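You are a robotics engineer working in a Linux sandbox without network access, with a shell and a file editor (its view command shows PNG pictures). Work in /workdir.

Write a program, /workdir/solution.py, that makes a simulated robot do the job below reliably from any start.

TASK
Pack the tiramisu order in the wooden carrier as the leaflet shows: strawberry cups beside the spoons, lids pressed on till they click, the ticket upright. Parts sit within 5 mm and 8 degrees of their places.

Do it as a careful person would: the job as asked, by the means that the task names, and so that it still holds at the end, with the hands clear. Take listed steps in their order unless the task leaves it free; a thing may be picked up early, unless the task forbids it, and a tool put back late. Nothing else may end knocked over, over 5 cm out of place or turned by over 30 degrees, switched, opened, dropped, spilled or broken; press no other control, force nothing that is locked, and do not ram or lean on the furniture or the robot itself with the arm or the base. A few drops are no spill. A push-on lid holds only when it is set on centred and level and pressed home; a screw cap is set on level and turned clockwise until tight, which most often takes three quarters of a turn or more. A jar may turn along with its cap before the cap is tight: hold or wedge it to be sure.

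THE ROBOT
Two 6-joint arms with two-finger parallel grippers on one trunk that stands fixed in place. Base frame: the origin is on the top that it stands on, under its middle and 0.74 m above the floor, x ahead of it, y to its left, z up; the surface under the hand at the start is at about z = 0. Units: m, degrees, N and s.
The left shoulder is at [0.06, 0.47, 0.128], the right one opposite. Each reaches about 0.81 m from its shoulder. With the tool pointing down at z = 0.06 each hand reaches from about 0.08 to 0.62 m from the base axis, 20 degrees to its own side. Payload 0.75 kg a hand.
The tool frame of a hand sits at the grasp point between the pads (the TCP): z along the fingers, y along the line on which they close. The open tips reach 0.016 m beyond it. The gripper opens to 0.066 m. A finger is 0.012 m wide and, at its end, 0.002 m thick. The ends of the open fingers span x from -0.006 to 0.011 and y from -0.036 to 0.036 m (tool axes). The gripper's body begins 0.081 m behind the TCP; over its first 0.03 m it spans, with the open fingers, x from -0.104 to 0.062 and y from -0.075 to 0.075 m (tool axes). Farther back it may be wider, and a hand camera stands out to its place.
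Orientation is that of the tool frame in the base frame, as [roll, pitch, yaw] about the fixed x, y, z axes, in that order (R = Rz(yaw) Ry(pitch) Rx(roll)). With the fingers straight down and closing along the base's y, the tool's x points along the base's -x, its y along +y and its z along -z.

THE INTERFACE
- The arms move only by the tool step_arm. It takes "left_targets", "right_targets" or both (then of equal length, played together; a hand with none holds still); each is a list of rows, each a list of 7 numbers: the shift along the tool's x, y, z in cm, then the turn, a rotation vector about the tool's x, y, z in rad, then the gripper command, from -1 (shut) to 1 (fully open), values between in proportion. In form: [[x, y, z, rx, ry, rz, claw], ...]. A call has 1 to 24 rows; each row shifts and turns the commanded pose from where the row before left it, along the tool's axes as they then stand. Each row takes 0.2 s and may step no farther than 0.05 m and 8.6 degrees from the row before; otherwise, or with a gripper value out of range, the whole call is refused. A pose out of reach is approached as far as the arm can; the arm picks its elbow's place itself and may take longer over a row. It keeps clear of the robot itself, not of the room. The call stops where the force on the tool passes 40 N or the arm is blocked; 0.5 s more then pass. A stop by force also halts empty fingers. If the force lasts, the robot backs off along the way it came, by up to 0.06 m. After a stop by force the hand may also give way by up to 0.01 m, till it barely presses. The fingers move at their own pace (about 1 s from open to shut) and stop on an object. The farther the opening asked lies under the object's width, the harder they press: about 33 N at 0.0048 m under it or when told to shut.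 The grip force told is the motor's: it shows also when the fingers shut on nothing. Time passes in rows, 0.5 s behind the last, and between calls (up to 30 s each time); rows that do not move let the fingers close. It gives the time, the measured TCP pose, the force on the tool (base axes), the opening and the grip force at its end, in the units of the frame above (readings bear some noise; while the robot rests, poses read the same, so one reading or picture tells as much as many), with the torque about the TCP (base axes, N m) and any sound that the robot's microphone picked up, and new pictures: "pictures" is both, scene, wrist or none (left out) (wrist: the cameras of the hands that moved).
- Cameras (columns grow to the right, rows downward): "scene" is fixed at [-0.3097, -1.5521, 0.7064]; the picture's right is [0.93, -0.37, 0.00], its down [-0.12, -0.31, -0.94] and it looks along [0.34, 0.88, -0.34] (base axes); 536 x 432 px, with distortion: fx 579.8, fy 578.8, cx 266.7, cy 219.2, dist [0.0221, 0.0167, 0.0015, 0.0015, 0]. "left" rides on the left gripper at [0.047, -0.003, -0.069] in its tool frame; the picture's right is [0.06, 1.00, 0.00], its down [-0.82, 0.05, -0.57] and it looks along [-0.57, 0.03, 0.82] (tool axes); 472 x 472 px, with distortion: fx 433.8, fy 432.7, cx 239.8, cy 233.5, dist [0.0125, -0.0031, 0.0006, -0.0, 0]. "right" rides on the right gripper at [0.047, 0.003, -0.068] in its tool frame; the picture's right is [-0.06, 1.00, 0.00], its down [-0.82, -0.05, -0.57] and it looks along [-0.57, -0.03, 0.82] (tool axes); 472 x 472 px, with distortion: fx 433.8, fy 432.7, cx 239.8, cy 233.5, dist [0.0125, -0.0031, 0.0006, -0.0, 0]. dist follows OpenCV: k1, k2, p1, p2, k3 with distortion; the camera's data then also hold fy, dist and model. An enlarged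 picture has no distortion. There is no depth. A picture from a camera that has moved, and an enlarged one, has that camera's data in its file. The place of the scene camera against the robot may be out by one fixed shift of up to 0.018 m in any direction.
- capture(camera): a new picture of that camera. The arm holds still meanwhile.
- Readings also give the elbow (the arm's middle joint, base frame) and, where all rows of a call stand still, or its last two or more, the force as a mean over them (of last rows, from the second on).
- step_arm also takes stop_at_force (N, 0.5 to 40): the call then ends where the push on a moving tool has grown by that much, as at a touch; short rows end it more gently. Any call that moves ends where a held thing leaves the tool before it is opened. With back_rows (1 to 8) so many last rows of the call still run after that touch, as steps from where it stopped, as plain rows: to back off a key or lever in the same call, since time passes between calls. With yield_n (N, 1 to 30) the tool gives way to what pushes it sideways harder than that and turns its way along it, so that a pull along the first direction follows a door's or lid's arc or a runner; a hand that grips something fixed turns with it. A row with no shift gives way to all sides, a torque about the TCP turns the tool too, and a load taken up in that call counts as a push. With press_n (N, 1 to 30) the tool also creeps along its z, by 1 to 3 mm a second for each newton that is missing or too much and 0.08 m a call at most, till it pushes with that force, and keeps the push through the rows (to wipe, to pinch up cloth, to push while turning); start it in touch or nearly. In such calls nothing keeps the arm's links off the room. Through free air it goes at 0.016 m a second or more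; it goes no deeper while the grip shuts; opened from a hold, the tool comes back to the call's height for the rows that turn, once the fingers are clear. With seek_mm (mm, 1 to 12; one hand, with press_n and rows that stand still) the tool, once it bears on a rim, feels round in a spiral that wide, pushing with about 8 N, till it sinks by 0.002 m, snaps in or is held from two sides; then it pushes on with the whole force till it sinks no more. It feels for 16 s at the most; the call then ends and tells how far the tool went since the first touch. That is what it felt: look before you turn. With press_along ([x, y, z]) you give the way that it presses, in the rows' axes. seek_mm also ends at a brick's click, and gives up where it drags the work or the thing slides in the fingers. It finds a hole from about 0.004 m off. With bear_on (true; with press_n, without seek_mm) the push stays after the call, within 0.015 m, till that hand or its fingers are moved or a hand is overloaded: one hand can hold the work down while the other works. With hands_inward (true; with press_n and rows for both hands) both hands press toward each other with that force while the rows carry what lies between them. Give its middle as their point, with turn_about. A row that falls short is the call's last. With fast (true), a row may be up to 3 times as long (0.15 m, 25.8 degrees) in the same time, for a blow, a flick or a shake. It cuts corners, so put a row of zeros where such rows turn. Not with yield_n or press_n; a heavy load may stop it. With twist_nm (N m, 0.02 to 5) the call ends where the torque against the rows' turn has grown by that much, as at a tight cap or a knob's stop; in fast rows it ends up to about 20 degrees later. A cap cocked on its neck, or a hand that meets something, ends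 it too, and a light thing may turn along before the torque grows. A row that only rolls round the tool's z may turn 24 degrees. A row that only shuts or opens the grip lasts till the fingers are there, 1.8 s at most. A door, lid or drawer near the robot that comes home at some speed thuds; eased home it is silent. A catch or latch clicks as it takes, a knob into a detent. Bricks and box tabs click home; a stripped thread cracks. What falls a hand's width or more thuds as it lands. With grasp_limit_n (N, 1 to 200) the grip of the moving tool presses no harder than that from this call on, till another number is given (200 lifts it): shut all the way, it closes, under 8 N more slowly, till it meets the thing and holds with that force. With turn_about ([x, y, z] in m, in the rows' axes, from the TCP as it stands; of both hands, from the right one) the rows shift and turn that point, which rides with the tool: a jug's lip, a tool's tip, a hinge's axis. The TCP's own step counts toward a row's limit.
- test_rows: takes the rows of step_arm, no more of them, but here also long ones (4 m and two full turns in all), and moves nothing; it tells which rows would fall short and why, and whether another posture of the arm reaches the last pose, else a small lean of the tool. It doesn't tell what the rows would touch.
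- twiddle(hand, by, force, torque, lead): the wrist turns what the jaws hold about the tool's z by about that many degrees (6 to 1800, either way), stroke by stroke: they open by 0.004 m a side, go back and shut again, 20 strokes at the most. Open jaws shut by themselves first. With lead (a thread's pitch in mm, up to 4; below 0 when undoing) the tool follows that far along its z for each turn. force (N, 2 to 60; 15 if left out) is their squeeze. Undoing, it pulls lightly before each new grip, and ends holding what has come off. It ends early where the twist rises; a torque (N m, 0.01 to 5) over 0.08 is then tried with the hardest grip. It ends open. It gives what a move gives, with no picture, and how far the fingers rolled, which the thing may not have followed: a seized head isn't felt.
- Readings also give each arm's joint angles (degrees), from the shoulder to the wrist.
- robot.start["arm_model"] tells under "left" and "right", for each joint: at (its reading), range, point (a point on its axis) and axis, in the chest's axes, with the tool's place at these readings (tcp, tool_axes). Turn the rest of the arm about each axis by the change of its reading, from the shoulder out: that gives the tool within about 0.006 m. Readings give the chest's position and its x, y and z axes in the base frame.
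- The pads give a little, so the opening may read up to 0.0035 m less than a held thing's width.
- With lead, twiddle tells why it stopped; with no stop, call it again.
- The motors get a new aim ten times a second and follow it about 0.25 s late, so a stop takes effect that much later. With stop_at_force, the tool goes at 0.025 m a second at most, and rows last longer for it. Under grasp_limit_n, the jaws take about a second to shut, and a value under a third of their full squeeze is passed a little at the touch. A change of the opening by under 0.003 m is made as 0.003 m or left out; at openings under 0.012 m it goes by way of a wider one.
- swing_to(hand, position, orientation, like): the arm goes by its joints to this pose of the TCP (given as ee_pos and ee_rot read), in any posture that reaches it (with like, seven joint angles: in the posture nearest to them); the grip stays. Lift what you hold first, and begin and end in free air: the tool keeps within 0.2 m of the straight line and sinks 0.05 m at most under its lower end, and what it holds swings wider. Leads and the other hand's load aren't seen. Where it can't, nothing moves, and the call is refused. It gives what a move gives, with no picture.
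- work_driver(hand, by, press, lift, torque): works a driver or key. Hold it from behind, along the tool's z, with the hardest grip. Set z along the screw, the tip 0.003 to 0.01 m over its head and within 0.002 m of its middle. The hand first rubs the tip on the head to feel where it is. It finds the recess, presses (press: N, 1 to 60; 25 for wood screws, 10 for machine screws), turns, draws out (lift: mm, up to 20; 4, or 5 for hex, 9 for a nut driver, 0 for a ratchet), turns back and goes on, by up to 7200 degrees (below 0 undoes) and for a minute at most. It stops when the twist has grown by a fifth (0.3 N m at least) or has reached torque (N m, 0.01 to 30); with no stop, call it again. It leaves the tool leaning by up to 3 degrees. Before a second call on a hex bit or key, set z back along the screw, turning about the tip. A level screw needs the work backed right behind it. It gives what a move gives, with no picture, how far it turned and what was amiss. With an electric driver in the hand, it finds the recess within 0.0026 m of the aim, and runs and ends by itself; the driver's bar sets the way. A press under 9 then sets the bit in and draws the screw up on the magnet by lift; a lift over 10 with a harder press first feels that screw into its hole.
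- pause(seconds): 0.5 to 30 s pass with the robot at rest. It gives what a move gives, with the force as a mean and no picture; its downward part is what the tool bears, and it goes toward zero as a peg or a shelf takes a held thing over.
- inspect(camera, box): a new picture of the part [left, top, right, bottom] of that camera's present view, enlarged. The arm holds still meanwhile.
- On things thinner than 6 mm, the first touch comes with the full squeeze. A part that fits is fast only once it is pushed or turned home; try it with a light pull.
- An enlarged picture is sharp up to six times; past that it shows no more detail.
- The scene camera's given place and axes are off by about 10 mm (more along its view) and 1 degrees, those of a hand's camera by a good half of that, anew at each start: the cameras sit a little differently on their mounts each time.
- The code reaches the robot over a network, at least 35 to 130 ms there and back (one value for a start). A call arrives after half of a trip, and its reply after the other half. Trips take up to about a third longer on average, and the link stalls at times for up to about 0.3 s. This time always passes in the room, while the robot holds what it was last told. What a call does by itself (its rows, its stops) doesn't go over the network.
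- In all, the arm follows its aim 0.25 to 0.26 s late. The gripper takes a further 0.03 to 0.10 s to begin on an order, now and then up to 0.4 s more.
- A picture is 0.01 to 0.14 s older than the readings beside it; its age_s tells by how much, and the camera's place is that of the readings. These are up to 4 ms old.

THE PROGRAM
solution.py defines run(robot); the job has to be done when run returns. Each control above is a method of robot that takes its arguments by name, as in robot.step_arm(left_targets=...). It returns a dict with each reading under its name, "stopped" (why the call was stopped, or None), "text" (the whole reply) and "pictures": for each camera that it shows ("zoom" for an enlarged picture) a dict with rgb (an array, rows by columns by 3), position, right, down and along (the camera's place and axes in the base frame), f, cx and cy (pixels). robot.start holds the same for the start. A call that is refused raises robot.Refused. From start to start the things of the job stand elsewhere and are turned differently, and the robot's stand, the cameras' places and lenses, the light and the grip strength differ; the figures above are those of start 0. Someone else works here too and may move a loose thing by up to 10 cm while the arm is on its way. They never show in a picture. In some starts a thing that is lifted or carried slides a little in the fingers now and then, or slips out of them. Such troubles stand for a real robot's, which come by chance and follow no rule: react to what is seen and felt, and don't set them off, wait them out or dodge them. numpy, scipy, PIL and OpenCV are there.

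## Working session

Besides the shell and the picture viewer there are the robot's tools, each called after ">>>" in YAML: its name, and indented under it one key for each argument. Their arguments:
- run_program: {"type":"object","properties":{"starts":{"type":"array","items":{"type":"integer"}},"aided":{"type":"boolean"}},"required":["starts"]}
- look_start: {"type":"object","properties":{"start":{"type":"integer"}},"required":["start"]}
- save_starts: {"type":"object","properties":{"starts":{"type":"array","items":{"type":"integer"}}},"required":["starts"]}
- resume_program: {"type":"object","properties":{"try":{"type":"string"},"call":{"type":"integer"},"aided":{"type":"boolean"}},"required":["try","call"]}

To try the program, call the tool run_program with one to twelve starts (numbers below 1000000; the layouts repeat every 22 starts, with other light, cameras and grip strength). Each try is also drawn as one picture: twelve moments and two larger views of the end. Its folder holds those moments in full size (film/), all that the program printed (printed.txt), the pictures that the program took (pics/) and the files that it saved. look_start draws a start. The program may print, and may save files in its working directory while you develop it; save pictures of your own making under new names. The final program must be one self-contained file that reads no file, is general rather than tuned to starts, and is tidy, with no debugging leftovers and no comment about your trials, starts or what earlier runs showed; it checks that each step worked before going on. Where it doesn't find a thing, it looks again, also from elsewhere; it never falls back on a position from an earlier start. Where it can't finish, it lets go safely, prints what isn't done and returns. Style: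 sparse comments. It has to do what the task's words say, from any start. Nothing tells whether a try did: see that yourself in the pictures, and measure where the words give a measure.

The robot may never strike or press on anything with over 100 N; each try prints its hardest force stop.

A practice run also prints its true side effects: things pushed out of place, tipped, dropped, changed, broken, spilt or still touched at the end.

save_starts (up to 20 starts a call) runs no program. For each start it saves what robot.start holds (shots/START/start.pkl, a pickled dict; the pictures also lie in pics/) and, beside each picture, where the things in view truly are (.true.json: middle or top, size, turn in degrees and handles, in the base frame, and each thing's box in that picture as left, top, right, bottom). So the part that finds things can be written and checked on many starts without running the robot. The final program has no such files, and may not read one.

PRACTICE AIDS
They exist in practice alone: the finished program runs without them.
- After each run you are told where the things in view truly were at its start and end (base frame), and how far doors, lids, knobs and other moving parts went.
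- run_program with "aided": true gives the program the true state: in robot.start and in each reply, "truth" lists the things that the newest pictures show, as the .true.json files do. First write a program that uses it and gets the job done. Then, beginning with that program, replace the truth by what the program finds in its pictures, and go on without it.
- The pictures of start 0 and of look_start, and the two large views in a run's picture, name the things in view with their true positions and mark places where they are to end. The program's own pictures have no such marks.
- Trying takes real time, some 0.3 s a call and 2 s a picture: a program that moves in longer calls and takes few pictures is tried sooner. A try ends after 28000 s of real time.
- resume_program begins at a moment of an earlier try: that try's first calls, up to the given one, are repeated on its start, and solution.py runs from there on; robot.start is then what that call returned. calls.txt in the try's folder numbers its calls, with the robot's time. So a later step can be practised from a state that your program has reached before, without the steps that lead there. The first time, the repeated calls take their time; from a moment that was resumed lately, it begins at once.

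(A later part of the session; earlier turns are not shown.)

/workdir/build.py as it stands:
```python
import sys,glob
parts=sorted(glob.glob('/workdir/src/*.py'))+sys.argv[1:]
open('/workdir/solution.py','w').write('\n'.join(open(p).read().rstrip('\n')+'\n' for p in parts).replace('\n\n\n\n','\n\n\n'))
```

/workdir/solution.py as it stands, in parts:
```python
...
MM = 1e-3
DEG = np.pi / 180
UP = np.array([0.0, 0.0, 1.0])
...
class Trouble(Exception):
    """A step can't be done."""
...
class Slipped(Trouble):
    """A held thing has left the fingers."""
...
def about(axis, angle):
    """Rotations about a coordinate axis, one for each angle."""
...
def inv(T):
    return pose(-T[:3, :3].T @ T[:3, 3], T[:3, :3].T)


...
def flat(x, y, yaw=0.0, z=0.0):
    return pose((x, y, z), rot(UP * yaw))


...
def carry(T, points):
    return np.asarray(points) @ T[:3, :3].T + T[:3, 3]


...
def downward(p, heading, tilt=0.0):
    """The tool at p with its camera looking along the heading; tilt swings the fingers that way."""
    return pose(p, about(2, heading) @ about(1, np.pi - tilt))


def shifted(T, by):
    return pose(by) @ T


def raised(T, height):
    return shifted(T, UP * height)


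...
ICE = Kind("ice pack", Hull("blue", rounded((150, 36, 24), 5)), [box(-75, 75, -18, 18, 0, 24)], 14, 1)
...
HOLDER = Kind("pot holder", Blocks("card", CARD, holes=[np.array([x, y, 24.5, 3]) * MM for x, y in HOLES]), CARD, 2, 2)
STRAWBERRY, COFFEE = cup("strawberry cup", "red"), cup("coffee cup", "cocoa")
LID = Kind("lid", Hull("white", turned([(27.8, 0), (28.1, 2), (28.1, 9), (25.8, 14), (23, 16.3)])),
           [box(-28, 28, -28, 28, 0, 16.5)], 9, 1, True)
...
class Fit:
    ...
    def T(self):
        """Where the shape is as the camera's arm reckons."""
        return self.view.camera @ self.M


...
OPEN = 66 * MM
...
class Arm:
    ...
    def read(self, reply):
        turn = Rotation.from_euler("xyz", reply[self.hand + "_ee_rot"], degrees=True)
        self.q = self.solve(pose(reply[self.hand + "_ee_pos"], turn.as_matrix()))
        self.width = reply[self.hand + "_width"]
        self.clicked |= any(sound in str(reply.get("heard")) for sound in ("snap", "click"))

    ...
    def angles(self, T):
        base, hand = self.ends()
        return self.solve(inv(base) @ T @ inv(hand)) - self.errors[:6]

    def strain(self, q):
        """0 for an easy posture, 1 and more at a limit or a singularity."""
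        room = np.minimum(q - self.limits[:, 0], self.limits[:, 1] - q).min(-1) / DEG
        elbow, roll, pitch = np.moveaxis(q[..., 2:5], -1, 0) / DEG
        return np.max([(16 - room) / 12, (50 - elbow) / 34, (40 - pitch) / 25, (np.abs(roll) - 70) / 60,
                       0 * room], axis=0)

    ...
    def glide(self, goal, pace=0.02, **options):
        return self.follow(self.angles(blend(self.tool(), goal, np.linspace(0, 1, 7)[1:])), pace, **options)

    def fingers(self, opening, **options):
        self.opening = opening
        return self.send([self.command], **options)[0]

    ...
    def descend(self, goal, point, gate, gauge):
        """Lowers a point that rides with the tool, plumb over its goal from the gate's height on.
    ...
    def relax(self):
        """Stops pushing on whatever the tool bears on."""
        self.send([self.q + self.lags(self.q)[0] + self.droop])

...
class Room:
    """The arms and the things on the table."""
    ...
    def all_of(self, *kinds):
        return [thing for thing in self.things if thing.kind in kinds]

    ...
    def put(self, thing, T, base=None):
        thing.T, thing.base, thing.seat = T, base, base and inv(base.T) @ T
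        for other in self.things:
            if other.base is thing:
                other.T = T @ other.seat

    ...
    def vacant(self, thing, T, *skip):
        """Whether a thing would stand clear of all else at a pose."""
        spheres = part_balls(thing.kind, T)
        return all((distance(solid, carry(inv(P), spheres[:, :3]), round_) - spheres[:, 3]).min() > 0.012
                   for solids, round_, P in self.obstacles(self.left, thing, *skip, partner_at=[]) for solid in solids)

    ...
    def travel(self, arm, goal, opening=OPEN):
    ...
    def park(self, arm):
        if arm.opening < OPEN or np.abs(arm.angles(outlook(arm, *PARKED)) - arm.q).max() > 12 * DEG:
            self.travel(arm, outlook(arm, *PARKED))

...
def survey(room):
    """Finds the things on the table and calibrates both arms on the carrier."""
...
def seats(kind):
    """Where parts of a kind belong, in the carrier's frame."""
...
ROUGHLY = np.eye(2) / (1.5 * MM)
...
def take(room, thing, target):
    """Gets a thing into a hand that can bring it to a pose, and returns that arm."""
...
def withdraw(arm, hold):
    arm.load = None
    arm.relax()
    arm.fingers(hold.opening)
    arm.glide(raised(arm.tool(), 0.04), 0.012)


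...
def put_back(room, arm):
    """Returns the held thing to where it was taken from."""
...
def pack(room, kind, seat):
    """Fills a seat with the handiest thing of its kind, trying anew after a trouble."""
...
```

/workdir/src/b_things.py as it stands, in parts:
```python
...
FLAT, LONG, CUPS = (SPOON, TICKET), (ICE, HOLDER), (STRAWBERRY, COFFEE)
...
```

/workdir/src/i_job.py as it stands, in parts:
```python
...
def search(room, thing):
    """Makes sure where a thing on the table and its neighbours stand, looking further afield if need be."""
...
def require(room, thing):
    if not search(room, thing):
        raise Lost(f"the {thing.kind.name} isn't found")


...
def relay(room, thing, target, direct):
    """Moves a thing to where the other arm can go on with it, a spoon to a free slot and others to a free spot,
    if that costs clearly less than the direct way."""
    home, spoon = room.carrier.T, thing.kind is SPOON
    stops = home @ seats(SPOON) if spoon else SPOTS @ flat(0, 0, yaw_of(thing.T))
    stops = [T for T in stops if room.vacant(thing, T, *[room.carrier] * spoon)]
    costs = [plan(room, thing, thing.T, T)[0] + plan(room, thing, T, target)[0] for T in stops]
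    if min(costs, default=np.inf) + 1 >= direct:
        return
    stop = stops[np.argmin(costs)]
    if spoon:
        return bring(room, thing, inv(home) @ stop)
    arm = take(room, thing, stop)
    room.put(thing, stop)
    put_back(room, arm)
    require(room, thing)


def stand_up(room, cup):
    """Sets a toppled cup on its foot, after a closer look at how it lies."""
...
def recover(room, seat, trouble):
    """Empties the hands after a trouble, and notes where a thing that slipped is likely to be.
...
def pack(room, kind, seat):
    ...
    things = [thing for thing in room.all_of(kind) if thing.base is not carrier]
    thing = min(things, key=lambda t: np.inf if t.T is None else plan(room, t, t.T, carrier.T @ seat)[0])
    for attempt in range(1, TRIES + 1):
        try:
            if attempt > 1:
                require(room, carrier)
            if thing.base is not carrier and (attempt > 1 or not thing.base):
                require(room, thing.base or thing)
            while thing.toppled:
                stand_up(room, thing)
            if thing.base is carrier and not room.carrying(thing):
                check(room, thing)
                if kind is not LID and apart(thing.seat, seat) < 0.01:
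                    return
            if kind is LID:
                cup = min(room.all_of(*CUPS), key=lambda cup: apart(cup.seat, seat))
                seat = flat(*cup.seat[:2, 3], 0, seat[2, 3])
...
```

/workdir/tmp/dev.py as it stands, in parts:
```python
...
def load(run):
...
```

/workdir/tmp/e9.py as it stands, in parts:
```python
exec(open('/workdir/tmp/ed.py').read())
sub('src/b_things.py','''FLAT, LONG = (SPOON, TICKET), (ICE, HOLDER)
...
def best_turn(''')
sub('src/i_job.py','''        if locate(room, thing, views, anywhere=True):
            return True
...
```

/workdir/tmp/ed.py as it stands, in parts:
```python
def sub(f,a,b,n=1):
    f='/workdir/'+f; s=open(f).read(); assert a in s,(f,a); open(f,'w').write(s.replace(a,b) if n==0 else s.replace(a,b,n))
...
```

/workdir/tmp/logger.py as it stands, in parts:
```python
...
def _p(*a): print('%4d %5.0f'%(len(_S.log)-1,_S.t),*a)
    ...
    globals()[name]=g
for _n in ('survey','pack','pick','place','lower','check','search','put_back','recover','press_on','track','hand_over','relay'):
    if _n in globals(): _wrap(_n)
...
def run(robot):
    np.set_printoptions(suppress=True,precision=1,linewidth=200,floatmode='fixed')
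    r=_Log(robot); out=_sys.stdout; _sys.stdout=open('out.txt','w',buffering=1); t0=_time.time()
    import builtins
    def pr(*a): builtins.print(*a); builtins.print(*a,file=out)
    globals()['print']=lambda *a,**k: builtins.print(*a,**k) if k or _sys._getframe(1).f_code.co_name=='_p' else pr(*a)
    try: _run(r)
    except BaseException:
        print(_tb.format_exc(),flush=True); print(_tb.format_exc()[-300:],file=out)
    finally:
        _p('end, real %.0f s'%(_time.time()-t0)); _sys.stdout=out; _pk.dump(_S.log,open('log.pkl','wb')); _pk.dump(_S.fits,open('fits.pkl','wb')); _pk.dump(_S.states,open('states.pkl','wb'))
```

```bash
cd /workdir && python3 - <<'EOF'
exec(open('/workdir/tmp/ed.py').read())
sub('src/i_job.py','            while thing.toppled:','            if thing.toppled:')
sub('src/i_job.py','''    put_back(room, arm)
    require(room, cup)
''','''    put_back(room, arm)
    require(room, cup)
    if cup.toppled:
        raise Trouble(f"the {cup.kind.name} has toppled again")
''')
EOF
cat > tmp/t_topple.py <<'EOF'

def run(robot):
    open('/workdir/tmp/t_topple.py').read()
    room = Room(robot); survey(room); rng = np.random.default_rng(int(abs(room.carrier.T[0,3])*1e6))
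    import pickle
    for n in (0, 2, 3):
        cup = room.all_of(*CUPS)[n]
        require(room, cup)
        spots = [T for T in (flat(x, y) for x in np.arange(.1,.5,.02) for y in np.arange(-.3,0,.02)) if all(room.vacant(cup, T @ flat(*d)) for d in ((0,0),(.03,0),(-.03,0),(0,.03),(0,-.03)))]
        spot = spots[rng.integers(len(spots))]
        arm = take(room, cup, spot)
        for k in range(50):
            goal = downward(spot[:3,3] + UP*.09, rng.uniform(0, 7), rng.choice([-1,1])*50*DEG)
            if arm.strain(arm.angles(goal)) > .8: continue
            try: room.travel(arm, goal); break
            except Blocked: pass
        withdraw(arm, arm.hold); room.put(cup, spot); _p('DROPPED', cup.kind.name, spot[:2,3]*1e3)
        for attempt in range(4):
            try:
                require(room, cup); _p('found', cup.toppled, carry(cup.T, UP*.03)*1e3, cup.T[:3,2])
                if cup.toppled: stand_up(room, cup)
                print('STANDS', cup.kind.name, cup.T[:2,3]*1e3, attempt); break
            except Trouble as e:
                print('FAIL', cup.kind.name, e)
                if isinstance(e, Lost): break
                recover(room, seats(cup.kind)[0], e)
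    for arm in room.arms: room.park(arm)
    raise RuntimeError('practice only')
EOF
sed -i "s/'hand_over','relay')/'hand_over','relay','stand_up','locate_toppled')/" tmp/logger.py; python3 build.py tmp/t_topple.py tmp/logger.py; python3 - <<'EOF'
s=open('/workdir/solution.py').read()
s=s.replace("""        print(_tb.format_exc(),flush=True); print(_tb.format_exc()[-300:],file=out)""","""        print(_tb.format_exc(),flush=True); raise""")
open('/workdir/solution.py','w').write(s)
EOF
grep -c "flush=True); raise" solution.py
```

```text
1
```

>>> run_program:
  starts: [6017,6001]
  aided: true

```text
start 6017: the program crashed; ended at 612 s after 391 calls; force stops 0; side effects: none; picture: runs/060_start6017/film.png
truly, at the start (base frame, m): wooden dessert carrier middle [0.313, 0.079, 0.02], turned -88.0 degrees; ice pack middle [0.295, 0.536, 0.012], turned 32.0 degrees; card pot holder middle [0.314, 0.343, 0.029], turned -68.0 degrees; coffee tiramisu cup middle [0.194, -0.116, 0.03], turned -59.0 degrees; strawberry tiramisu cup middle [0.073, -0.227, 0.03], turned 42.0 degrees; coffee tiramisu cup middle [0.311, -0.129, 0.03], turned 49.0 degrees; strawberry tiramisu cup middle [0.374, -0.229, 0.03], turned -19.0 degrees; wooden dessert spoon middle [0.503, 0.465, 0.053], turned -90.0 degrees; wooden dessert spoon middle [0.503, 0.425, 0.053], turned -90.0 degrees; wooden dessert spoon middle [0.497, 0.385, 0.053], turned -90.0 degrees; wooden dessert spoon middle [0.503, 0.345, 0.053], turned -90.0 degrees; order ticket middle [0.502, 0.265, 0.049], turned -90.0 degrees; domed lid middle [0.197, -0.294, 0.008], turned 154.0 degrees; domed lid middle [0.295, -0.356, 0.008], turned 145.0 degrees; domed lid middle [0.421, -0.131, 0.008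], turned 6.0 degrees; domed lid middle [0.445, -0.321, 0.008], turned -158.0 degrees
truly, at the end (base frame, m): wooden dessert carrier middle [0.313, 0.079, 0.02], turned -88.0 degrees; ice pack middle [0.295, 0.536, 0.012], turned 32.0 degrees; card pot holder middle [0.358, 0.407, 0.029], turned -67.0 degrees; coffee tiramisu cup middle [0.175, -0.118, 0.03], turned -179.0 degrees; strawberry tiramisu cup middle [0.073, -0.227, 0.03], turned 42.0 degrees; coffee tiramisu cup middle [0.262, -0.196, 0.03], turned 52.0 degrees; strawberry tiramisu cup middle [0.381, -0.204, 0.03], turned 114.0 degrees; wooden dessert spoon middle [0.503, 0.465, 0.053], turned -90.0 degrees; wooden dessert spoon middle [0.503, 0.425, 0.053], turned -90.0 degrees; wooden dessert spoon middle [0.497, 0.385, 0.053], turned -90.0 degrees; wooden dessert spoon middle [0.503, 0.345, 0.053], turned -90.0 degrees; order ticket middle [0.502, 0.265, 0.049], turned -90.0 degrees; domed lid middle [0.197, -0.294, 0.008], turned 154.0 degrees; domed lid middle [0.295, -0.356, 0.008], turned 145.0 degrees; domed lid middle [0.421, -0.131, 0.008], turned 6.0 degrees; domed lid middle [0.445, -0.321, 0.008], turned -158.0 degrees
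STANDS strawberry cup [ 386.1 -199.8] 0
STANDS coffee cup [ 177.1 -117.1] 0
STANDS coffee cup [ 266.4 -192.8] 0
Traceback (most recent call last):
  File "solution.py", line 2147, in run
    try: _run(r)
         ~~~~^^^
  File "solution.py", line 2066, in run
    raise RuntimeError('practice only')
RuntimeError: practice only

start 6001: the program crashed; ended at 907 s after 546 calls; force stops 0; side effects: none; picture: runs/060_start6001/film.png
truly, at the start (base frame, m): wooden dessert carrier middle [0.411, -0.024, 0.02], turned -94.0 degrees; ice pack middle [0.256, 0.42, 0.012], turned 89.0 degrees; card pot holder middle [0.227, 0.228, 0.029], turned -176.0 degrees; coffee tiramisu cup middle [0.224, -0.178, 0.03], turned 129.0 degrees; strawberry tiramisu cup middle [0.242, -0.302, 0.03], turned 100.0 degrees; coffee tiramisu cup middle [0.362, -0.227, 0.03], turned 48.0 degrees; strawberry tiramisu cup middle [0.338, -0.334, 0.03], turned 41.0 degrees; wooden dessert spoon middle [0.503, 0.365, 0.053], turned -90.0 degrees; wooden dessert spoon middle [0.503, 0.325, 0.053], turned -90.0 degrees; wooden dessert spoon middle [0.497, 0.285, 0.053], turned -90.0 degrees; wooden dessert spoon middle [0.503, 0.245, 0.053], turned -90.0 degrees; order ticket middle [0.502, 0.165, 0.049], turned -90.0 degrees; domed lid middle [0.155, -0.271, 0.008], turned -99.0 degrees; domed lid middle [0.209, -0.432, 0.008], turned -71.0 degrees; domed lid middle [0.449, -0.216, 0.008], turned -107.0 degrees; domed lid middle [0.434, -0.369, 0.008], turned -124.0 degrees
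truly, at the end (base frame, m): wooden dessert carrier middle [0.411, -0.024, 0.02], turned -94.0 degrees; ice pack middle [0.256, 0.42, 0.012], turned 89.0 degrees; card pot holder middle [0.227, 0.228, 0.029], turned -176.0 degrees; coffee tiramisu cup middle [0.138, 0.003, 0.03], turned -125.0 degrees; strawberry tiramisu cup middle [0.101, -0.158, 0.03], turned -131.0 degrees; coffee tiramisu cup middle [0.302, -0.228, 0.023], turned 174.0 degrees; strawberry tiramisu cup middle [0.338, -0.334, 0.03], turned 41.0 degrees; wooden dessert spoon middle [0.503, 0.365, 0.053], turned -90.0 degrees; wooden dessert spoon middle [0.503, 0.325, 0.053], turned -90.0 degrees; wooden dessert spoon middle [0.497, 0.285, 0.053], turned -90.0 degrees; wooden dessert spoon middle [0.503, 0.245, 0.053], turned -90.0 degrees; order ticket middle [0.502, 0.165, 0.049], turned -90.0 degrees; domed lid middle [0.155, -0.271, 0.008], turned -99.0 degrees; domed lid middle [0.209, -0.432, 0.008], turned -71.0 degrees; domed lid middle [0.449, -0.216, 0.008], turned -107.0 degrees; domed lid middle [0.434, -0.369, 0.008], turned -124.0 degrees
STANDS strawberry cup [ 101.6 -159.7] 0
FAIL coffee cup the toppled coffee cup is out of reach
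FAIL coffee cup the toppled coffee cup is out of reach
FAIL coffee cup the toppled coffee cup is out of reach
FAIL coffee cup the toppled coffee cup is out of reach
STANDS coffee cup [138.6   0.7] 0
Traceback (most recent call last):
  File "solution.py", line 2147, in run
    try: _run(r)
         ~~~~^^^
  File "solution.py", line 2066, in run
    raise RuntimeError('practice only')
RuntimeError: practice only
```

```bash
cd /workdir; cp tmp/final_058.py solution.py; for r in 060_start6017 060_start6001; do echo == $r; awk '/DROPPED/{f=1} f' runs/$r/out.txt | grep -v "BAD" | grep -v "fit#" | cut -c1-170 | head -60; done; grep -A12 "pick right.*w47\|pick left.*w47" runs/060_*/out.txt | grep "fit#" | cut -d: -f2- | cut -c1-190 | head -20
```

```text
== 060_start6017
  72   134 DROPPED strawberry cup [ 360.0 -260.0]
  72   134 search  strawberry cup
 131   216 locate_toppled  strawberry cup 
 131   216   locate_toppled -> True
 131   216   search -> True
 131   216 found True [ 360.5 -264.5   22.9] [-0.2 -1.0  0.1]
 131   216 stand_up  strawberry cup
 133   233 locate_toppled  strawberry cup  
 133   233   locate_toppled -> True
 133   233 pick  right strawberry cup   tilt -46 w47
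 146   249    descend gate 34: 46.9/0.2 37.7/0.8 35.8/1.0 33.2/0.5 30.4/0.5 28.3/0.5 25.6/0.7 21.0/0.7 14.9/0.1 7.4/0.3 -0.5/1.0 [ 1.1 -0.3 -0.1]
 147   251    shut 44.8 F 13.4
 149   253 put_back  right
 158   266    descend gate 5: 17.7/1.6 12.6/0.4 8.7/0.6 5.2/1.0 3.2/0.4 1.8/1.7 -0.5/0.9 [-0.1  0.1 -0.0]
 161   270 search  strawberry cup
 163   272   search -> True
STANDS strawberry cup [ 386.1 -199.8] 0
 163   272 search  coffee cup
 165   275   search -> True
 165   275 pick  right coffee cup   tilt 0 w51
 176   287    descend gate 18: 29.6/0.6 22.6/0.8 19.8/0.1 16.4/0.5 14.6/0.4 11.6/0.6 8.5/0.6 4.3/0.3 -1.2/0.7 [ 0.2 -0.0 -0.0]
 177   289    shut 47.6 F 8.3
 183   298 DROPPED coffee cup [ 160.0 -160.0]
 183   298 search  coffee cup
 242   380 locate_toppled  coffee cup 
 242   380   locate_toppled -> True
 242   380   search -> True
 242   380 found True [ 143.1 -153.8   22.9] [-0.8 -0.5  0.1]
 242   380 stand_up  coffee cup
 244   399 locate_toppled  coffee cup  
 244   399   locate_toppled -> True
 244   399 pick  right coffee cup   tilt 62 w47
 259   418    descend gate 34: 47.9/4.6 43.0/0.7 38.3/0.6 35.4/0.5 33.1/0.5 30.1/0.2 28.5/0.3 25.5/0.9 20.9/0.9 14.1/0.8 6.4/0.4 0.1/1.1 [ 0.4 -0.8 -0.1]
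 260   420    shut 45.6 F 13.1
 262   422 put_back  right
 271   435    descend gate 5: 16.2/1.1 12.6/0.1 9.5/0.4 6.6/0.2 4.4/0.4 1.2/0.2 0.6/0.4 [ 0.2 -0.2  0.1]
 274   439 search  coffee cup
 276   442   search -> True
STANDS coffee cup [ 177.1 -117.1] 0
 276   442 search  coffee cup
 278   445   search -> True
 278   445 pick  right coffee cup   tilt 0 w51
 290   457    descend gate 18: 29.9/2.0 27.3/1.2 22.1/0.6 18.2/1.2 16.9/0.9 14.6/0.9 12.4/0.6 8.7/0.7 4.3/1.0 -0.4/0.4 [ 0.2 -0.0  0.1]
 291   460    shut 47.4 F 9.1
 297   469 DROPPED coffee cup [ 280.0 -240.0]
 297   469 search  coffee cup
 356   551 locate_toppled  coffee cup 
 356   551   locate_toppled -> True
 356   551   search -> True
 356   551 found True [ 286.0 -250.7   22.9] [ 0.5 -0.9  0.1]
 356   551 stand_up  coffee cup
 358   567 locate_toppled  coffee cup  
 358   567   locate_toppled -> True
 358   567 pick  right coffee cup   tilt -46 w47
 372   585    descend gate 34: 46.5/1.3 38.7/0.2 36.9/0.4 34.0/0.6 31.7/0.7 29.5/0.7 26.3/0.2 23.1/0.8 17.0/0.4 7.3/0.9!-3 1.5/1.0 -0.4/0.9 [ 0.1  0.0 -0.0]
 373   586    shut 44.8 F 13.9
 375   588 put_back  right
 385   602    descend gate 5: 17.5/2.1 12.8/0.8 10.3/0.6 8.4/0.5 6.1/0.4 3.3/0.5 0.9/0.4 -0.4/0.3 [-0.0 -0.1 -0.1]
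 388   606 search  coffee cup
 390   609   search -> True
== 060_start6001
  70   128 DROPPED strawberry cup [ 120.0 -180.0]
  70   128 search  strawberry cup
 129   214 locate_toppled  strawberry cup 
 129   214   locate_toppled -> True
 129   214   search -> True
 129   214 found True [ 124.7 -176.5   22.9] [1.0 0.2 0.1]
 129   214 stand_up  strawberry cup
 131   230 locate_toppled  strawberry cup  
 131   230   locate_toppled -> True
 131   230 pick  right strawberry cup   tilt 62 w47
 145   247    descend gate 34: 45.9/1.5 40.4/1.2 37.9/1.2 35.6/0.5 33.5/0.2 30.7/1.2 27.3/0.7 24.9/0.8 20.6/0.8 13.5/1.1 6.3/1.0 -1.2/0.8 [ 0.5 -0.3  0.2]
 146   248    shut 45.2 F 13.7
 148   250 put_back  right
 157   263    descend gate 5: 16.4/1.2 12.6/0.7 9.1/0.4 6.5/1.1 3.7/1.1 1.1/0.4 0.1/0.1 [-0.2 -0.1  0.2]
 160   267 search  strawberry cup
 162   271   search -> True
STANDS strawberry cup [ 101.6 -159.7] 0
 162   271 search  coffee cup
 164   274   search -> True
 164   274 pick  right coffee cup   tilt 0 w51
 176   287    descend gate 18: 32.2/3.2 26.8/0.3 21.7/0.5 18.2/0.4 16.0/0.3 12.3/0.7 10.6/1.2 7.3/0.9 1.8/0.3 -0.7/0.1 [0.4 0.1 0.0]
 177   289    shut 47.2 F 9.2
 183   300 DROPPED coffee cup [ 300.0 -240.0]
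 183   300 search  coffee cup
 242   384 locate_toppled  coffee cup 
 242   384   locate_toppled -> True
 242   384   search -> True
 242   384 found True [ 301.9 -233.4   22.9] [-0.4  0.9  0.1]
 242   384 stand_up  coffee cup
 244   401 locate_toppled  coffee cup  
 244   401   locate_toppled -> True
 244   401 stand_up TROUBLE the toppled coffee cup is out of reach
FAIL coffee cup the toppled coffee cup is out of reach
 244   401 recover   
 244   401 search  coffee cup
 303   484 locate_toppled  coffee cup 
 303   484   locate_toppled -> True
 303   484   search -> True
 303   484 found True [ 302.4 -233.6   22.9] [-0.4  0.9  0.1]
 303   484 stand_up  coffee cup
 305   501 locate_toppled  coffee cup  
 305   501   locate_toppled -> True
 305   501 stand_up TROUBLE the toppled coffee cup is out of reach
FAIL coffee cup the toppled coffee cup is out of reach
 305   501 recover   
 305   501 search  coffee cup
 364   584 locate_toppled  coffee cup 
 364   584   locate_toppled -> True
 364   584   search -> True
 364   584 found True [ 301.1 -233.8   22.9] [-0.4  0.9  0.1]
 364   584 stand_up  coffee cup
 366   603 locate_toppled  coffee cup  
 366   603   locate_toppled -> True
 366   603 stand_up TROUBLE the toppled coffee cup is out of reach
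FAIL coffee cup the toppled coffee cup is out of reach
 366   603 recover   
 366   603 search  coffee cup
 425   686 locate_toppled  coffee cup 
 425   686   locate_toppled -> True
 425   686   search -> True
```

View /workdir/runs/060_start6001/film.png

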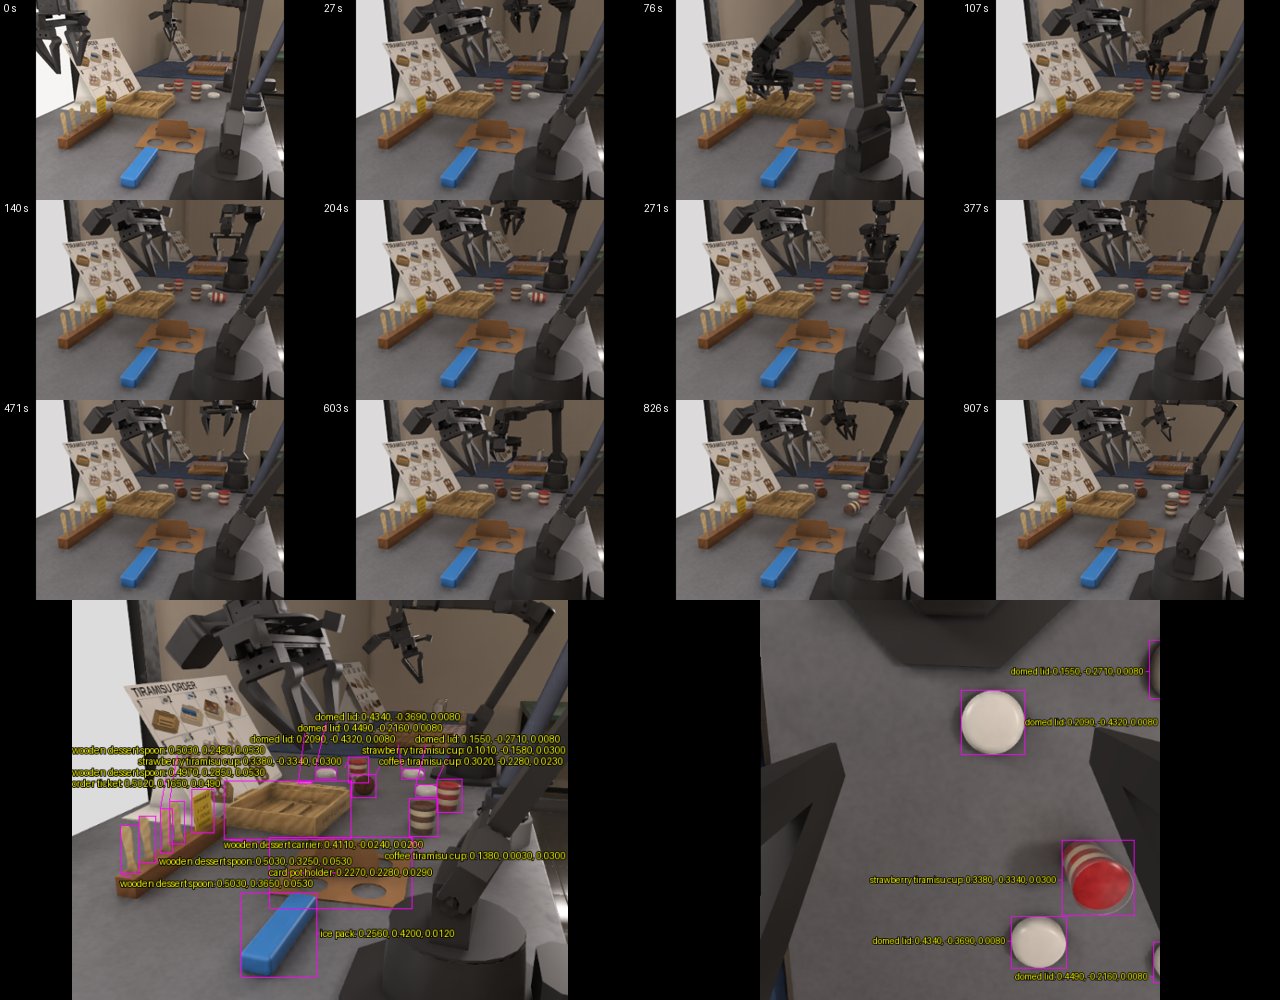

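```bash
cd /workdir && python3 - <<'EOF'
import re,glob,numpy as np
for f in sorted(glob.glob('runs/060_*/out.txt')):
    on=False
    for l in open(f):
        if 'locate_toppled  ' in l and '->' not in l: on=True; rows=[]; continue
        if 'locate_toppled ->' in l:
            on=False
            near=[r for r in rows if r[2]<14]; far=[r for r in rows if r[2]>=14]
            top=lambda rs:[(r[0],r[1],round(r[2])) for r in sorted(rs,key=lambda r:-r[1]*r[0]**2)[:3]]
            print(len(rows),'near',top(near),'far',top(far))
        if on and 'fit#' in l:
            m=re.search(r'(OK|BAD) ([\d.]+)/([\d.]+) (\d+) ',l); t=re.search(r'tru \[([^\]]*)\]',l)
            d=np.linalg.norm(np.array(t.group(1).split(),float)[:2]) if t else 99
            rows.append((float(m.group(2)),int(m.group(4)),d))
EOF
awk '/ 133 +233 locate_toppled  /{f=1} /pick/{if(f)exit} f' runs/060_start6017/out.txt | cut -c1-150 | head -14;  awk '/ 244 +399 locate_toppled  /{f=1} /pick/{if(f)exit} f' runs/060_start6017/out.txt | cut -c1-150 | head -14
```

```text
570 near [(1.0, 72, 4), (1.0, 72, 4), (1.0, 72, 4)] far [(0.67, 6, 385), (0.31, 19, 42), (0.29, 20, 15)]
6 near [(0.99, 75, 3), (0.99, 75, 3), (0.99, 75, 3)] far []
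576 near [(1.0, 64, 5), (1.0, 64, 6), (1.0, 64, 6)] far [(0.31, 33, 22), (0.56, 5, 336), (0.44, 8, 139)]
12 near [(1.0, 76, 5), (1.0, 76, 5), (1.0, 76, 5)] far [(0.0, 0, 80), (0.0, 0, 76), (0.0, 0, 75)]
606 near [(0.99, 77, 6), (0.93, 80, 6), (0.93, 79, 6)] far [(0.67, 6, 336), (0.29, 31, 21), (0.34, 16, 22)]
12 near [(0.92, 71, 7), (0.92, 71, 6), (0.91, 72, 6)] far [(0.08, 6, 68), (0.0, 0, 82), (0.0, 0, 78)]
636 near [(1.0, 72, 6), (1.0, 64, 5), (1.0, 64, 5)] far [(0.46, 33, 16), (0.4, 29, 17), (0.3, 32, 22)]
6 near [(0.96, 73, 5), (0.96, 73, 5), (0.96, 73, 5)] far []
594 near [(1.0, 64, 6), (1.0, 64, 6), (1.0, 64, 6)] far [(0.3, 32, 22), (0.67, 6, 336), (0.55, 6, 336)]
12 near [(0.86, 73, 6), (0.85, 72, 6), (0.84, 73, 6)] far [(0.04, 3, 69), (0.0, 0, 79), (0.0, 0, 76)]
606 near [(0.96, 100, 3), (0.96, 100, 3), (0.96, 98, 2)] far [(0.67, 6, 336), (0.46, 11, 333), (0.45, 10, 332)]
6 near [(0.99, 75, 5), (0.99, 75, 5), (0.99, 75, 5)] far []
600 near [(0.99, 113, 7), (0.98, 112, 6), (0.98, 112, 7)] far [(0.83, 10, 279), (0.67, 12, 279), (0.6, 12, 278)]
12 near [(1.0, 76, 8), (1.0, 76, 8), (1.0, 76, 8)] far [(0.0, 0, 68), (0.0, 0, 65), (0.0, 0, 64)]
612 near [(0.98, 125, 4), (0.98, 125, 4), (0.98, 123, 4)] far [(0.5, 10, 350), (0.5, 9, 351), (0.47, 9, 351)]
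12 near [(0.87, 82, 5), (0.87, 82, 5), (0.86, 81, 5)] far [(0.0, 0, 90), (0.0, 0, 86), (0.0, 0, 84)]
594 near [(1.0, 72, 5), (1.0, 72, 5), (1.0, 72, 5)] far [(0.44, 8, 350), (0.28, 15, 705), (0.38, 8, 350)]
12 near [(1.0, 76, 7), (1.0, 76, 7), (1.0, 76, 7)] far [(0.0, 0, 53), (0.0, 0, 57), (0.0, 0, 59)]
 133   233 locate_toppled  strawberry cup  
 133   233    fit#862 r strawb BAD 0.31/0.31 34 [ 0.0  0.8  6.3 -0.2 -0.0  0.0] tru [3.7 2.4 0.3] y-91 t85
 133   233    fit#863 r strawb OK 1.00/1.00 76 [-0.4  1.9 -5.5  1.1 -0.3  0.0] tru [6.4 5.3 0.0] y90 t85
 133   233    fit#864 r strawb BAD 0.31/0.31 34 [ 0.1  0.7  0.4 -0.3  0.1  0.0] tru [ 3.8  2.5 -0.3] y-91 t85
 133   233    fit#865 r strawb OK 1.00/1.00 76 [ 0.1  1.9  0.4  1.1 -0.3  0.0] tru [ 6.4  5.3 -0.0] y90 t85
 133   233    fit#866 r strawb BAD 0.30/0.30 33 [ 0.1  0.7 -5.0 -0.2  0.1  0.0] tru [ 3.9  3.1 -0.7] y-91 t85
 133   233    fit#867 r strawb OK 1.00/1.00 76 [ 0.6  1.9  6.4  1.1 -0.3  0.0] tru [ 6.4  5.3 -0.2] y90 t85
 133   233    fit#868 r strawb BAD 0.00/0.00 0 [-0.0  0.0 -0.0  0.0 -0.0 -0.0] tru [-43.1  52.0  -0.1] y-171 t85
 133   233    fit#869 r strawb BAD 0.00/0.00 0 [-0.0 -0.0  0.0  0.0  0.0 -0.0] tru [-39.1  52.0  -0.1] y9 t85
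 133   233    fit#870 r strawb BAD 0.00/0.00 0 [-0.0  0.0 -0.0  0.0 -0.0 -0.0] tru [-37.1  52.0  -0.1] y-171 t85
 133   233    fit#871 r strawb BAD 0.00/0.00 0 [-0.0 -0.0  0.0  0.0  0.0 -0.0] tru [-33.1  52.0  -0.1] y9 t85
 133   233    fit#872 r strawb BAD 0.00/0.00 0 [-0.0  0.0 -0.0  0.0 -0.0 -0.0] tru [-31.1  52.0  -0.1] y-171 t85
 133   233    fit#873 r strawb BAD 0.00/0.00 0 [-0.0 -0.0  0.0  0.0  0.0 -0.0] tru [-27.1  52.0  -0.1] y9 t85
 133   233   locate_toppled -> True
 244   399 locate_toppled  coffee cup  
 244   399    fit#1597 r coffee BAD 0.28/0.31 34 [-0.0 -0.3  6.1  1.1  0.6 -0.0] tru [ 2.1 -2.2 -0.0] y92 t85
 244   399    fit#1598 r coffee OK 0.87/0.97 82 [ 0.6 -1.4 -6.5 -1.0  0.3 -0.0] tru [ 4.8  1.6 -1.3] y-89 t85
 244   399    fit#1599 r coffee BAD 0.30/0.32 36 [ 0.1 -0.4  0.3  0.9  0.8 -0.0] tru [ 2.3 -2.0 -0.7] y92 t85
 244   399    fit#1600 r coffee OK 0.86/0.96 81 [ 1.0 -1.4 -0.6 -1.0  0.4 -0.0] tru [ 4.9  1.6 -1.4] y-89 t85
 244   399    fit#1601 r coffee BAD 0.25/0.25 30 [ 0.2 -0.9 -4.7  0.1  0.4 -0.0] tru [ 3.2 -1.6 -0.9] y92 t85
 244   399    fit#1602 r coffee OK 0.87/1.00 82 [ 1.5 -1.4  5.3 -1.0  0.4 -0.0] tru [ 4.9  1.6 -1.5] y-89 t85
 244   399    fit#1603 r coffee BAD 0.00/0.00 0 [-0.0  0.0  0.0  0.0  0.0  0.0] tru [ 86.5 -23.7  -0.1] y-144 t85
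 244   399    fit#1604 r coffee BAD 0.00/0.00 0 [-0.0 -0.0  0.0  0.0 -0.0 -0.0] tru [ 82.9 -22.1  -0.1] y36 t85
 244   399    fit#1605 r coffee BAD 0.00/0.00 0 [-0.0  0.0  0.0  0.0  0.0  0.0] tru [ 81.0 -21.3  -0.1] y-144 t85
 244   399    fit#1606 r coffee BAD 0.00/0.00 0 [-0.0 -0.0  0.0  0.0  0.0 -0.0] tru [ 77.4 -19.6  -0.1] y36 t85
 244   399    fit#1607 r coffee BAD 0.00/0.00 0 [-0.0  0.0  0.0  0.0  0.0  0.0] tru [ 75.5 -18.8  -0.1] y-144 t85
 244   399    fit#1608 r coffee BAD 0.00/0.00 0 [-0.0 -0.0 -0.0  0.0 -0.0 -0.0] tru [ 71.9 -17.2  -0.1] y36 t85
 244   399   locate_toppled -> True
```

```bash
cd /workdir && cat > tmp/t_cock.py <<'EOF'

_lower0 = lower; _faults = []; _rng = np.random.default_rng(3)
def lower(room, arm, seat, target):
    if arm.load.kind is LID and arm.load not in _faults:
        _faults.append(arm.load)
        off = (4, 6, 8)[len(_faults) - 1] * MM; yaw = _rng.uniform(0, 7) + room.carrier.T[0, 3] * 1e4
        target = shifted(target, about(2, yaw)[:, 0] * off)
        arm.glide(raised(target, .02) @ inv(arm.grip), 0.01)
        h = arm.descend(raised(target, .004) @ inv(arm.grip), arm.grip[:3, 3], .004, ROUGHLY)
        arm.relax(); arm.fingers(OPEN); _p('FAULT', off * 1e3, h * 1e3)
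        raise Slipped('the lid was let go')
    return _lower0(room, arm, seat, target)

def run(robot):
    open('/workdir/tmp/t_cock.py').read()
    room = Room(robot); survey(room)
    steps = [(k, s) for k in (ICE, HOLDER, STRAWBERRY) for s in seats(k)] + [(COFFEE, seats(COFFEE)[0])] + [(LID, s) for s in seats(LID)[:3]]
    for step in steps:
        try: pack(room, *step)
        except Trouble as e: print('FAIL', step[0].name, e); break
    for arm in room.arms: room.park(arm)
    raise RuntimeError('practice only')
EOF
cat > tmp/hb.sh <<'EOF'
cd /workdir; python3 build.py "$@" tmp/logger.py; python3 - <<'PY'
s=open('/workdir/solution.py').read()
s=s.replace("""print(_tb.format_exc(),flush=True); print(_tb.format_exc()[-300:],file=out)""","""print(_tb.format_exc(),flush=True); raise""")
open('/workdir/solution.py','w').write(s)
PY
EOF
bash tmp/hb.sh tmp/t_cock.py
```

```text
(no output)
```

>>> run_program:
  starts: [6002,6010]
  aided: true

```text
start 6002: the program crashed; ended at 379 s after 263 calls; force stops 0; side effects: none; picture: runs/061_start6002/film.png
truly, at the start (base frame, m): wooden dessert carrier middle [0.313, -0.027, 0.02], turned -88.0 degrees; ice pack middle [0.299, 0.442, 0.012], turned -137.0 degrees; card pot holder middle [0.152, 0.224, 0.029], turned -21.0 degrees; coffee tiramisu cup middle [0.243, -0.256, 0.03], turned 180.0 degrees; strawberry tiramisu cup middle [0.093, -0.324, 0.03], turned 66.0 degrees; coffee tiramisu cup middle [0.356, -0.21, 0.03], turned 179.0 degrees; strawberry tiramisu cup middle [0.341, -0.282, 0.03], turned 15.0 degrees; wooden dessert spoon middle [0.502, 0.365, 0.053], turned -90.0 degrees; wooden dessert spoon middle [0.502, 0.325, 0.053], turned -90.0 degrees; wooden dessert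 spoon middle [0.497, 0.285, 0.053], turned -90.0 degrees; wooden dessert spoon middle [0.503, 0.245, 0.053], turned -90.0 degrees; domed lid middle [0.236, -0.452, 0.008], turned -157.0 degrees; domed lid middle [0.435, -0.506, 0.008], turned 40.0 degrees; domed lid middle [0.458, -0.249, 0.008], turned -89.0 degrees; domed lid middle [0.411, -0.378, 0.008], turned 59.0 degrees; leaflet middle [0.637, -0.111, 0.133], turned -91.0 degrees
truly, at the end (base frame, m): wooden dessert carrier middle [0.313, -0.027, 0.02], turned -88.0 degrees; ice pack middle [0.305, -0.017, 0.017], turned 92.0 degrees; card pot holder middle [0.305, -0.018, 0.06], turned -88.0 degrees; coffee tiramisu cup middle [0.352, 0.025, 0.035], turned 168.0 degrees; strawberry tiramisu cup middle [0.353, -0.06, 0.035], turned 9.0 degrees; coffee tiramisu cup middle [0.356, -0.21, 0.03], turned 179.0 degrees; strawberry tiramisu cup middle [0.257, -0.062, 0.035], turned 19.0 degrees; wooden dessert spoon middle [0.502, 0.365, 0.053], turned -90.0 degrees; wooden dessert spoon middle [0.502, 0.325, 0.053], turned -90.0 degrees; wooden dessert spoon middle [0.497, 0.285, 0.053], turned -90.0 degrees; wooden dessert spoon middle [0.503, 0.245, 0.053], turned -90.0 degrees; order ticket middle [0.502, 0.165, 0.049], turned -90.0 degrees; domed lid middle [0.236, -0.452, 0.008], turned -157.0 degrees; domed lid middle [0.435, -0.506, 0.008], turned 40.0 degrees; domed lid middle [0.458, -0.249, 0.008], turned -89.0 degrees; domed lid middle [0.411, -0.378, 0.008], turned 59.0 degrees
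Traceback (most recent call last):
  File "solution.py", line 2141, in run
    try: _run(r)
         ~~~~^^^
  File "solution.py", line 2057, in run
    try: pack(room, *step)
         ~~~~^^^^^^^^^^^^^
  File "solution.py", line 2122, in g
    try: r=f(*a,**k)
           ~^^^^^^^^
  File "solution.py", line 1994, in pack
    cup = min(room.all_of(*CUPS), key=lambda cup: apart(cup.seat, seat))
  File "solution.py", line 1994, in <lambda>
    cup = min(room.all_of(*CUPS), key=lambda cup: apart(cup.seat, seat))
                                                  ~~~~~^^^^^^^^^^^^^^^^
  File "solution.py", line 97, in apart
    return np.linalg.norm((A - B)[:2, 3])
                           ~~^~~
TypeError: unsupported operand type(s) for -: 'NoneType' and 'float'

start 6010: the program crashed; ended at 390 s after 269 calls; force stops 0; side effects: none; picture: runs/061_start6010/film.png
truly, at the start (base frame, m): wooden dessert carrier middle [0.261, 0.065, 0.02], turned 150.0 degrees; ice pack middle [0.4, 0.549, 0.012], turned -124.0 degrees; card pot holder middle [0.358, 0.335, 0.029], turned -93.0 degrees; coffee tiramisu cup middle [0.281, -0.172, 0.03], turned 110.0 degrees; strawberry tiramisu cup middle [0.191, -0.209, 0.03], turned 34.0 degrees; coffee tiramisu cup middle [0.38, -0.139, 0.03], turned -16.0 degrees; strawberry tiramisu cup middle [0.379, -0.244, 0.03], turned 12.0 degrees; wooden dessert spoon middle [0.503, 0.465, 0.053], turned -90.0 degrees; wooden dessert spoon middle [0.503, 0.425, 0.053], turned -90.0 degrees; wooden dessert spoon middle [0.497, 0.385, 0.053], turned -90.0 degrees; wooden dessert spoon middle [0.503, 0.345, 0.053], turned -90.0 degrees; order ticket middle [0.502, 0.265, 0.049], turned -90.0 degrees; domed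 lid middle [0.183, -0.366, 0.008], turned -7.0 degrees; domed lid middle [0.385, -0.353, 0.008], turned 87.0 degrees; domed lid middle [0.468, -0.106, 0.008], turned -124.0 degrees; domed lid middle [0.478, -0.218, 0.008], turned -90.0 degrees
truly, at the end (base frame, m): wooden dessert carrier middle [0.261, 0.065, 0.02], turned 150.0 degrees; card pot holder middle [0.273, 0.067, 0.06], turned -30.0 degrees; coffee tiramisu cup middle [0.281, -0.172, 0.03], turned 110.0 degrees; strawberry tiramisu cup middle [0.211, 0.045, 0.035], turned 34.0 degrees; coffee tiramisu cup middle [0.287, 0.003, 0.035], turned -1.0 degrees; wooden dessert spoon middle [0.503, 0.465, 0.053], turned -90.0 degrees; wooden dessert spoon middle [0.503, 0.425, 0.053], turned -90.0 degrees; wooden dessert spoon middle [0.497, 0.385, 0.053], turned -90.0 degrees; wooden dessert spoon middle [0.503, 0.345, 0.053], turned -90.0 degrees; order ticket middle [0.502, 0.265, 0.049], turned -90.0 degrees; domed lid middle [0.183, -0.366, 0.008], turned -7.0 degrees; domed lid middle [0.385, -0.353, 0.008], turned 87.0 degrees; domed lid middle [0.468, -0.106, 0.008], turned -124.0 degrees; domed lid middle [0.478, -0.218, 0.008], turned -90.0 degrees; leaflet middle [0.628, -0.045, 0.133], turned -91.0 degrees
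Traceback (most recent call last):
  File "solution.py", line 2141, in run
    try: _run(r)
         ~~~~^^^
  File "solution.py", line 2057, in run
    try: pack(room, *step)
         ~~~~^^^^^^^^^^^^^
  File "solution.py", line 2122, in g
    try: r=f(*a,**k)
           ~^^^^^^^^
  File "solution.py", line 1994, in pack
    cup = min(room.all_of(*CUPS), key=lambda cup: apart(cup.seat, seat))
  File "solution.py", line 1994, in <lambda>
    cup = min(room.all_of(*CUPS), key=lambda cup: apart(cup.seat, seat))
                                                  ~~~~~^^^^^^^^^^^^^^^^
  File "solution.py", line 97, in apart
    return np.linalg.norm((A - B)[:2, 3])
                           ~~^~~
TypeError: unsupported operand type(s) for -: 'NoneType' and 'float'
```

```bash
cd /workdir; cp tmp/final_058.py solution.py; for r in runs/061_*; do echo == $r; awk '/FAULT/{f=1} f' $r/out.txt | grep -v "fit#.*\(carrie\|strawb\|coffee\|BAD\)" | grep -v "descend\|shut\|  search ->" | cut -c1-150 | head -75; done
```

```text
== runs/061_start6002
== runs/061_start6010
```

```bash
cd /workdir && sed -i 's/(ICE, HOLDER, STRAWBERRY) for s in seats(k)\] + \[(COFFEE, seats(COFFEE)\[0\])\]/(ICE, HOLDER, STRAWBERRY, COFFEE) for s in seats(k)]/' tmp/t_cock.py && grep -n "steps =" tmp/t_cock.py && bash tmp/hb.sh tmp/t_cock.py
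```

```text
17:    steps = [(k, s) for k in (ICE, HOLDER, STRAWBERRY, COFFEE) for s in seats(k)] + [(LID, s) for s in seats(LID)[:3]]
```

>>> run_program:
  starts: [6002,6010]
  aided: true

```text
start 6002: the program crashed; ended at 1528 s after 1070 calls; force stops 0; side effects: none; picture: runs/062_start6002/film.png
truly, at the start (base frame, m): wooden dessert carrier middle [0.313, -0.027, 0.02], turned -88.0 degrees; ice pack middle [0.299, 0.442, 0.012], turned -137.0 degrees; card pot holder middle [0.152, 0.224, 0.029], turned -21.0 degrees; coffee tiramisu cup middle [0.243, -0.256, 0.03], turned 180.0 degrees; strawberry tiramisu cup middle [0.093, -0.324, 0.03], turned 66.0 degrees; coffee tiramisu cup middle [0.356, -0.21, 0.03], turned 179.0 degrees; strawberry tiramisu cup middle [0.341, -0.282, 0.03], turned 15.0 degrees; wooden dessert spoon middle [0.502, 0.365, 0.053], turned -90.0 degrees; wooden dessert spoon middle [0.502, 0.325, 0.053], turned -90.0 degrees; wooden dessert spoon middle [0.497, 0.285, 0.053], turned -90.0 degrees; wooden dessert spoon middle [0.503, 0.245, 0.053], turned -90.0 degrees; domed lid middle [0.236, -0.452, 0.008], turned -157.0 degrees; domed lid middle [0.435, -0.506, 0.008], turned 40.0 degrees; domed lid middle [0.458, -0.249, 0.008], turned -89.0 degrees; domed lid middle [0.411, -0.378, 0.008], turned 59.0 degrees; leaflet middle [0.637, -0.111, 0.133], turned -91.0 degrees
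truly, at the end (base frame, m): wooden dessert carrier middle [0.313, -0.027, 0.02], turned -88.0 degrees; card pot holder middle [0.305, -0.018, 0.06], turned -88.0 degrees; coffee tiramisu cup middle [0.352, 0.024, 0.035], turned 165.0 degrees; strawberry tiramisu cup middle [0.355, -0.058, 0.035], turned 7.0 degrees; coffee tiramisu cup middle [0.254, 0.023, 0.035], turned 136.0 degrees; strawberry tiramisu cup middle [0.258, -0.061, 0.035], turned 18.0 degrees; wooden dessert spoon middle [0.502, 0.365, 0.053], turned -90.0 degrees; wooden dessert spoon middle [0.502, 0.325, 0.053], turned -90.0 degrees; wooden dessert spoon middle [0.497, 0.285, 0.053], turned -90.0 degrees; wooden dessert spoon middle [0.503, 0.245, 0.053], turned -90.0 degrees; order ticket middle [0.502, 0.165, 0.049], turned -90.0 degrees; domed lid middle [0.236, -0.452, 0.008], turned -157.0 degrees; domed lid middle [0.352, 0.024, 0.066], turned 15.0 degrees; domed lid middle [0.258, -0.061, 0.066], turned 68.0 degrees; domed lid middle [0.355, -0.058, 0.066], turned 108.0 degrees
Traceback (most recent call last):
  File "solution.py", line 2141, in run
    try: _run(r)
         ~~~~^^^
  File "solution.py", line 2060, in run
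    raise RuntimeError('practice only')
RuntimeError: practice only

start 6010: the program crashed; ended at 1242 s after 877 calls; force stops 0; side effects: none; picture: runs/062_start6010/film.png
truly, at the start (base frame, m): wooden dessert carrier middle [0.261, 0.065, 0.02], turned 150.0 degrees; ice pack middle [0.4, 0.549, 0.012], turned -124.0 degrees; card pot holder middle [0.358, 0.335, 0.029], turned -93.0 degrees; coffee tiramisu cup middle [0.281, -0.172, 0.03], turned 110.0 degrees; strawberry tiramisu cup middle [0.191, -0.209, 0.03], turned 34.0 degrees; coffee tiramisu cup middle [0.38, -0.139, 0.03], turned -16.0 degrees; strawberry tiramisu cup middle [0.379, -0.244, 0.03], turned 12.0 degrees; wooden dessert spoon middle [0.503, 0.465, 0.053], turned -90.0 degrees; wooden dessert spoon middle [0.503, 0.425, 0.053], turned -90.0 degrees; wooden dessert spoon middle [0.497, 0.385, 0.053], turned -90.0 degrees; wooden dessert spoon middle [0.503, 0.345, 0.053], turned -90.0 degrees; order ticket middle [0.502, 0.265, 0.049], turned -90.0 degrees; domed lid middle [0.183, -0.366, 0.008], turned -7.0 degrees; domed lid middle [0.385, -0.353, 0.008], turned 87.0 degrees; domed lid middle [0.468, -0.106, 0.008], turned -124.0 degrees; domed lid middle [0.478, -0.218, 0.008], turned -90.0 degrees
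truly, at the end (base frame, m): wooden dessert carrier middle [0.261, 0.065, 0.02], turned 150.0 degrees; card pot holder middle [0.272, 0.066, 0.06], turned -29.0 degrees; coffee tiramisu cup middle [0.334, 0.088, 0.035], turned 126.0 degrees; strawberry tiramisu cup middle [0.211, 0.044, 0.035], turned 35.0 degrees; coffee tiramisu cup middle [0.287, 0.002, 0.035], turned -2.0 degrees; wooden dessert spoon middle [0.503, 0.465, 0.053], turned -90.0 degrees; wooden dessert spoon middle [0.503, 0.425, 0.053], turned -90.0 degrees; wooden dessert spoon middle [0.497, 0.385, 0.053], turned -90.0 degrees; order ticket middle [0.502, 0.265, 0.049], turned -90.0 degrees; domed lid middle [0.183, -0.366, 0.008], turned -7.0 degrees; domed lid middle [0.287, 0.002, 0.067], turned 131.0 degrees; domed lid middle [0.211, 0.044, 0.066], turned -139.0 degrees; domed lid middle [0.259, 0.129, 0.066], turned 177.0 degrees; bread tray middle [0.255, -0.81, 0.015], turned -90.0 degrees
Traceback (most recent call last):
  File "solution.py", line 2141, in run
    try: _run(r)
         ~~~~^^^
  File "solution.py", line 2060, in run
    raise RuntimeError('practice only')
RuntimeError: practice only
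```

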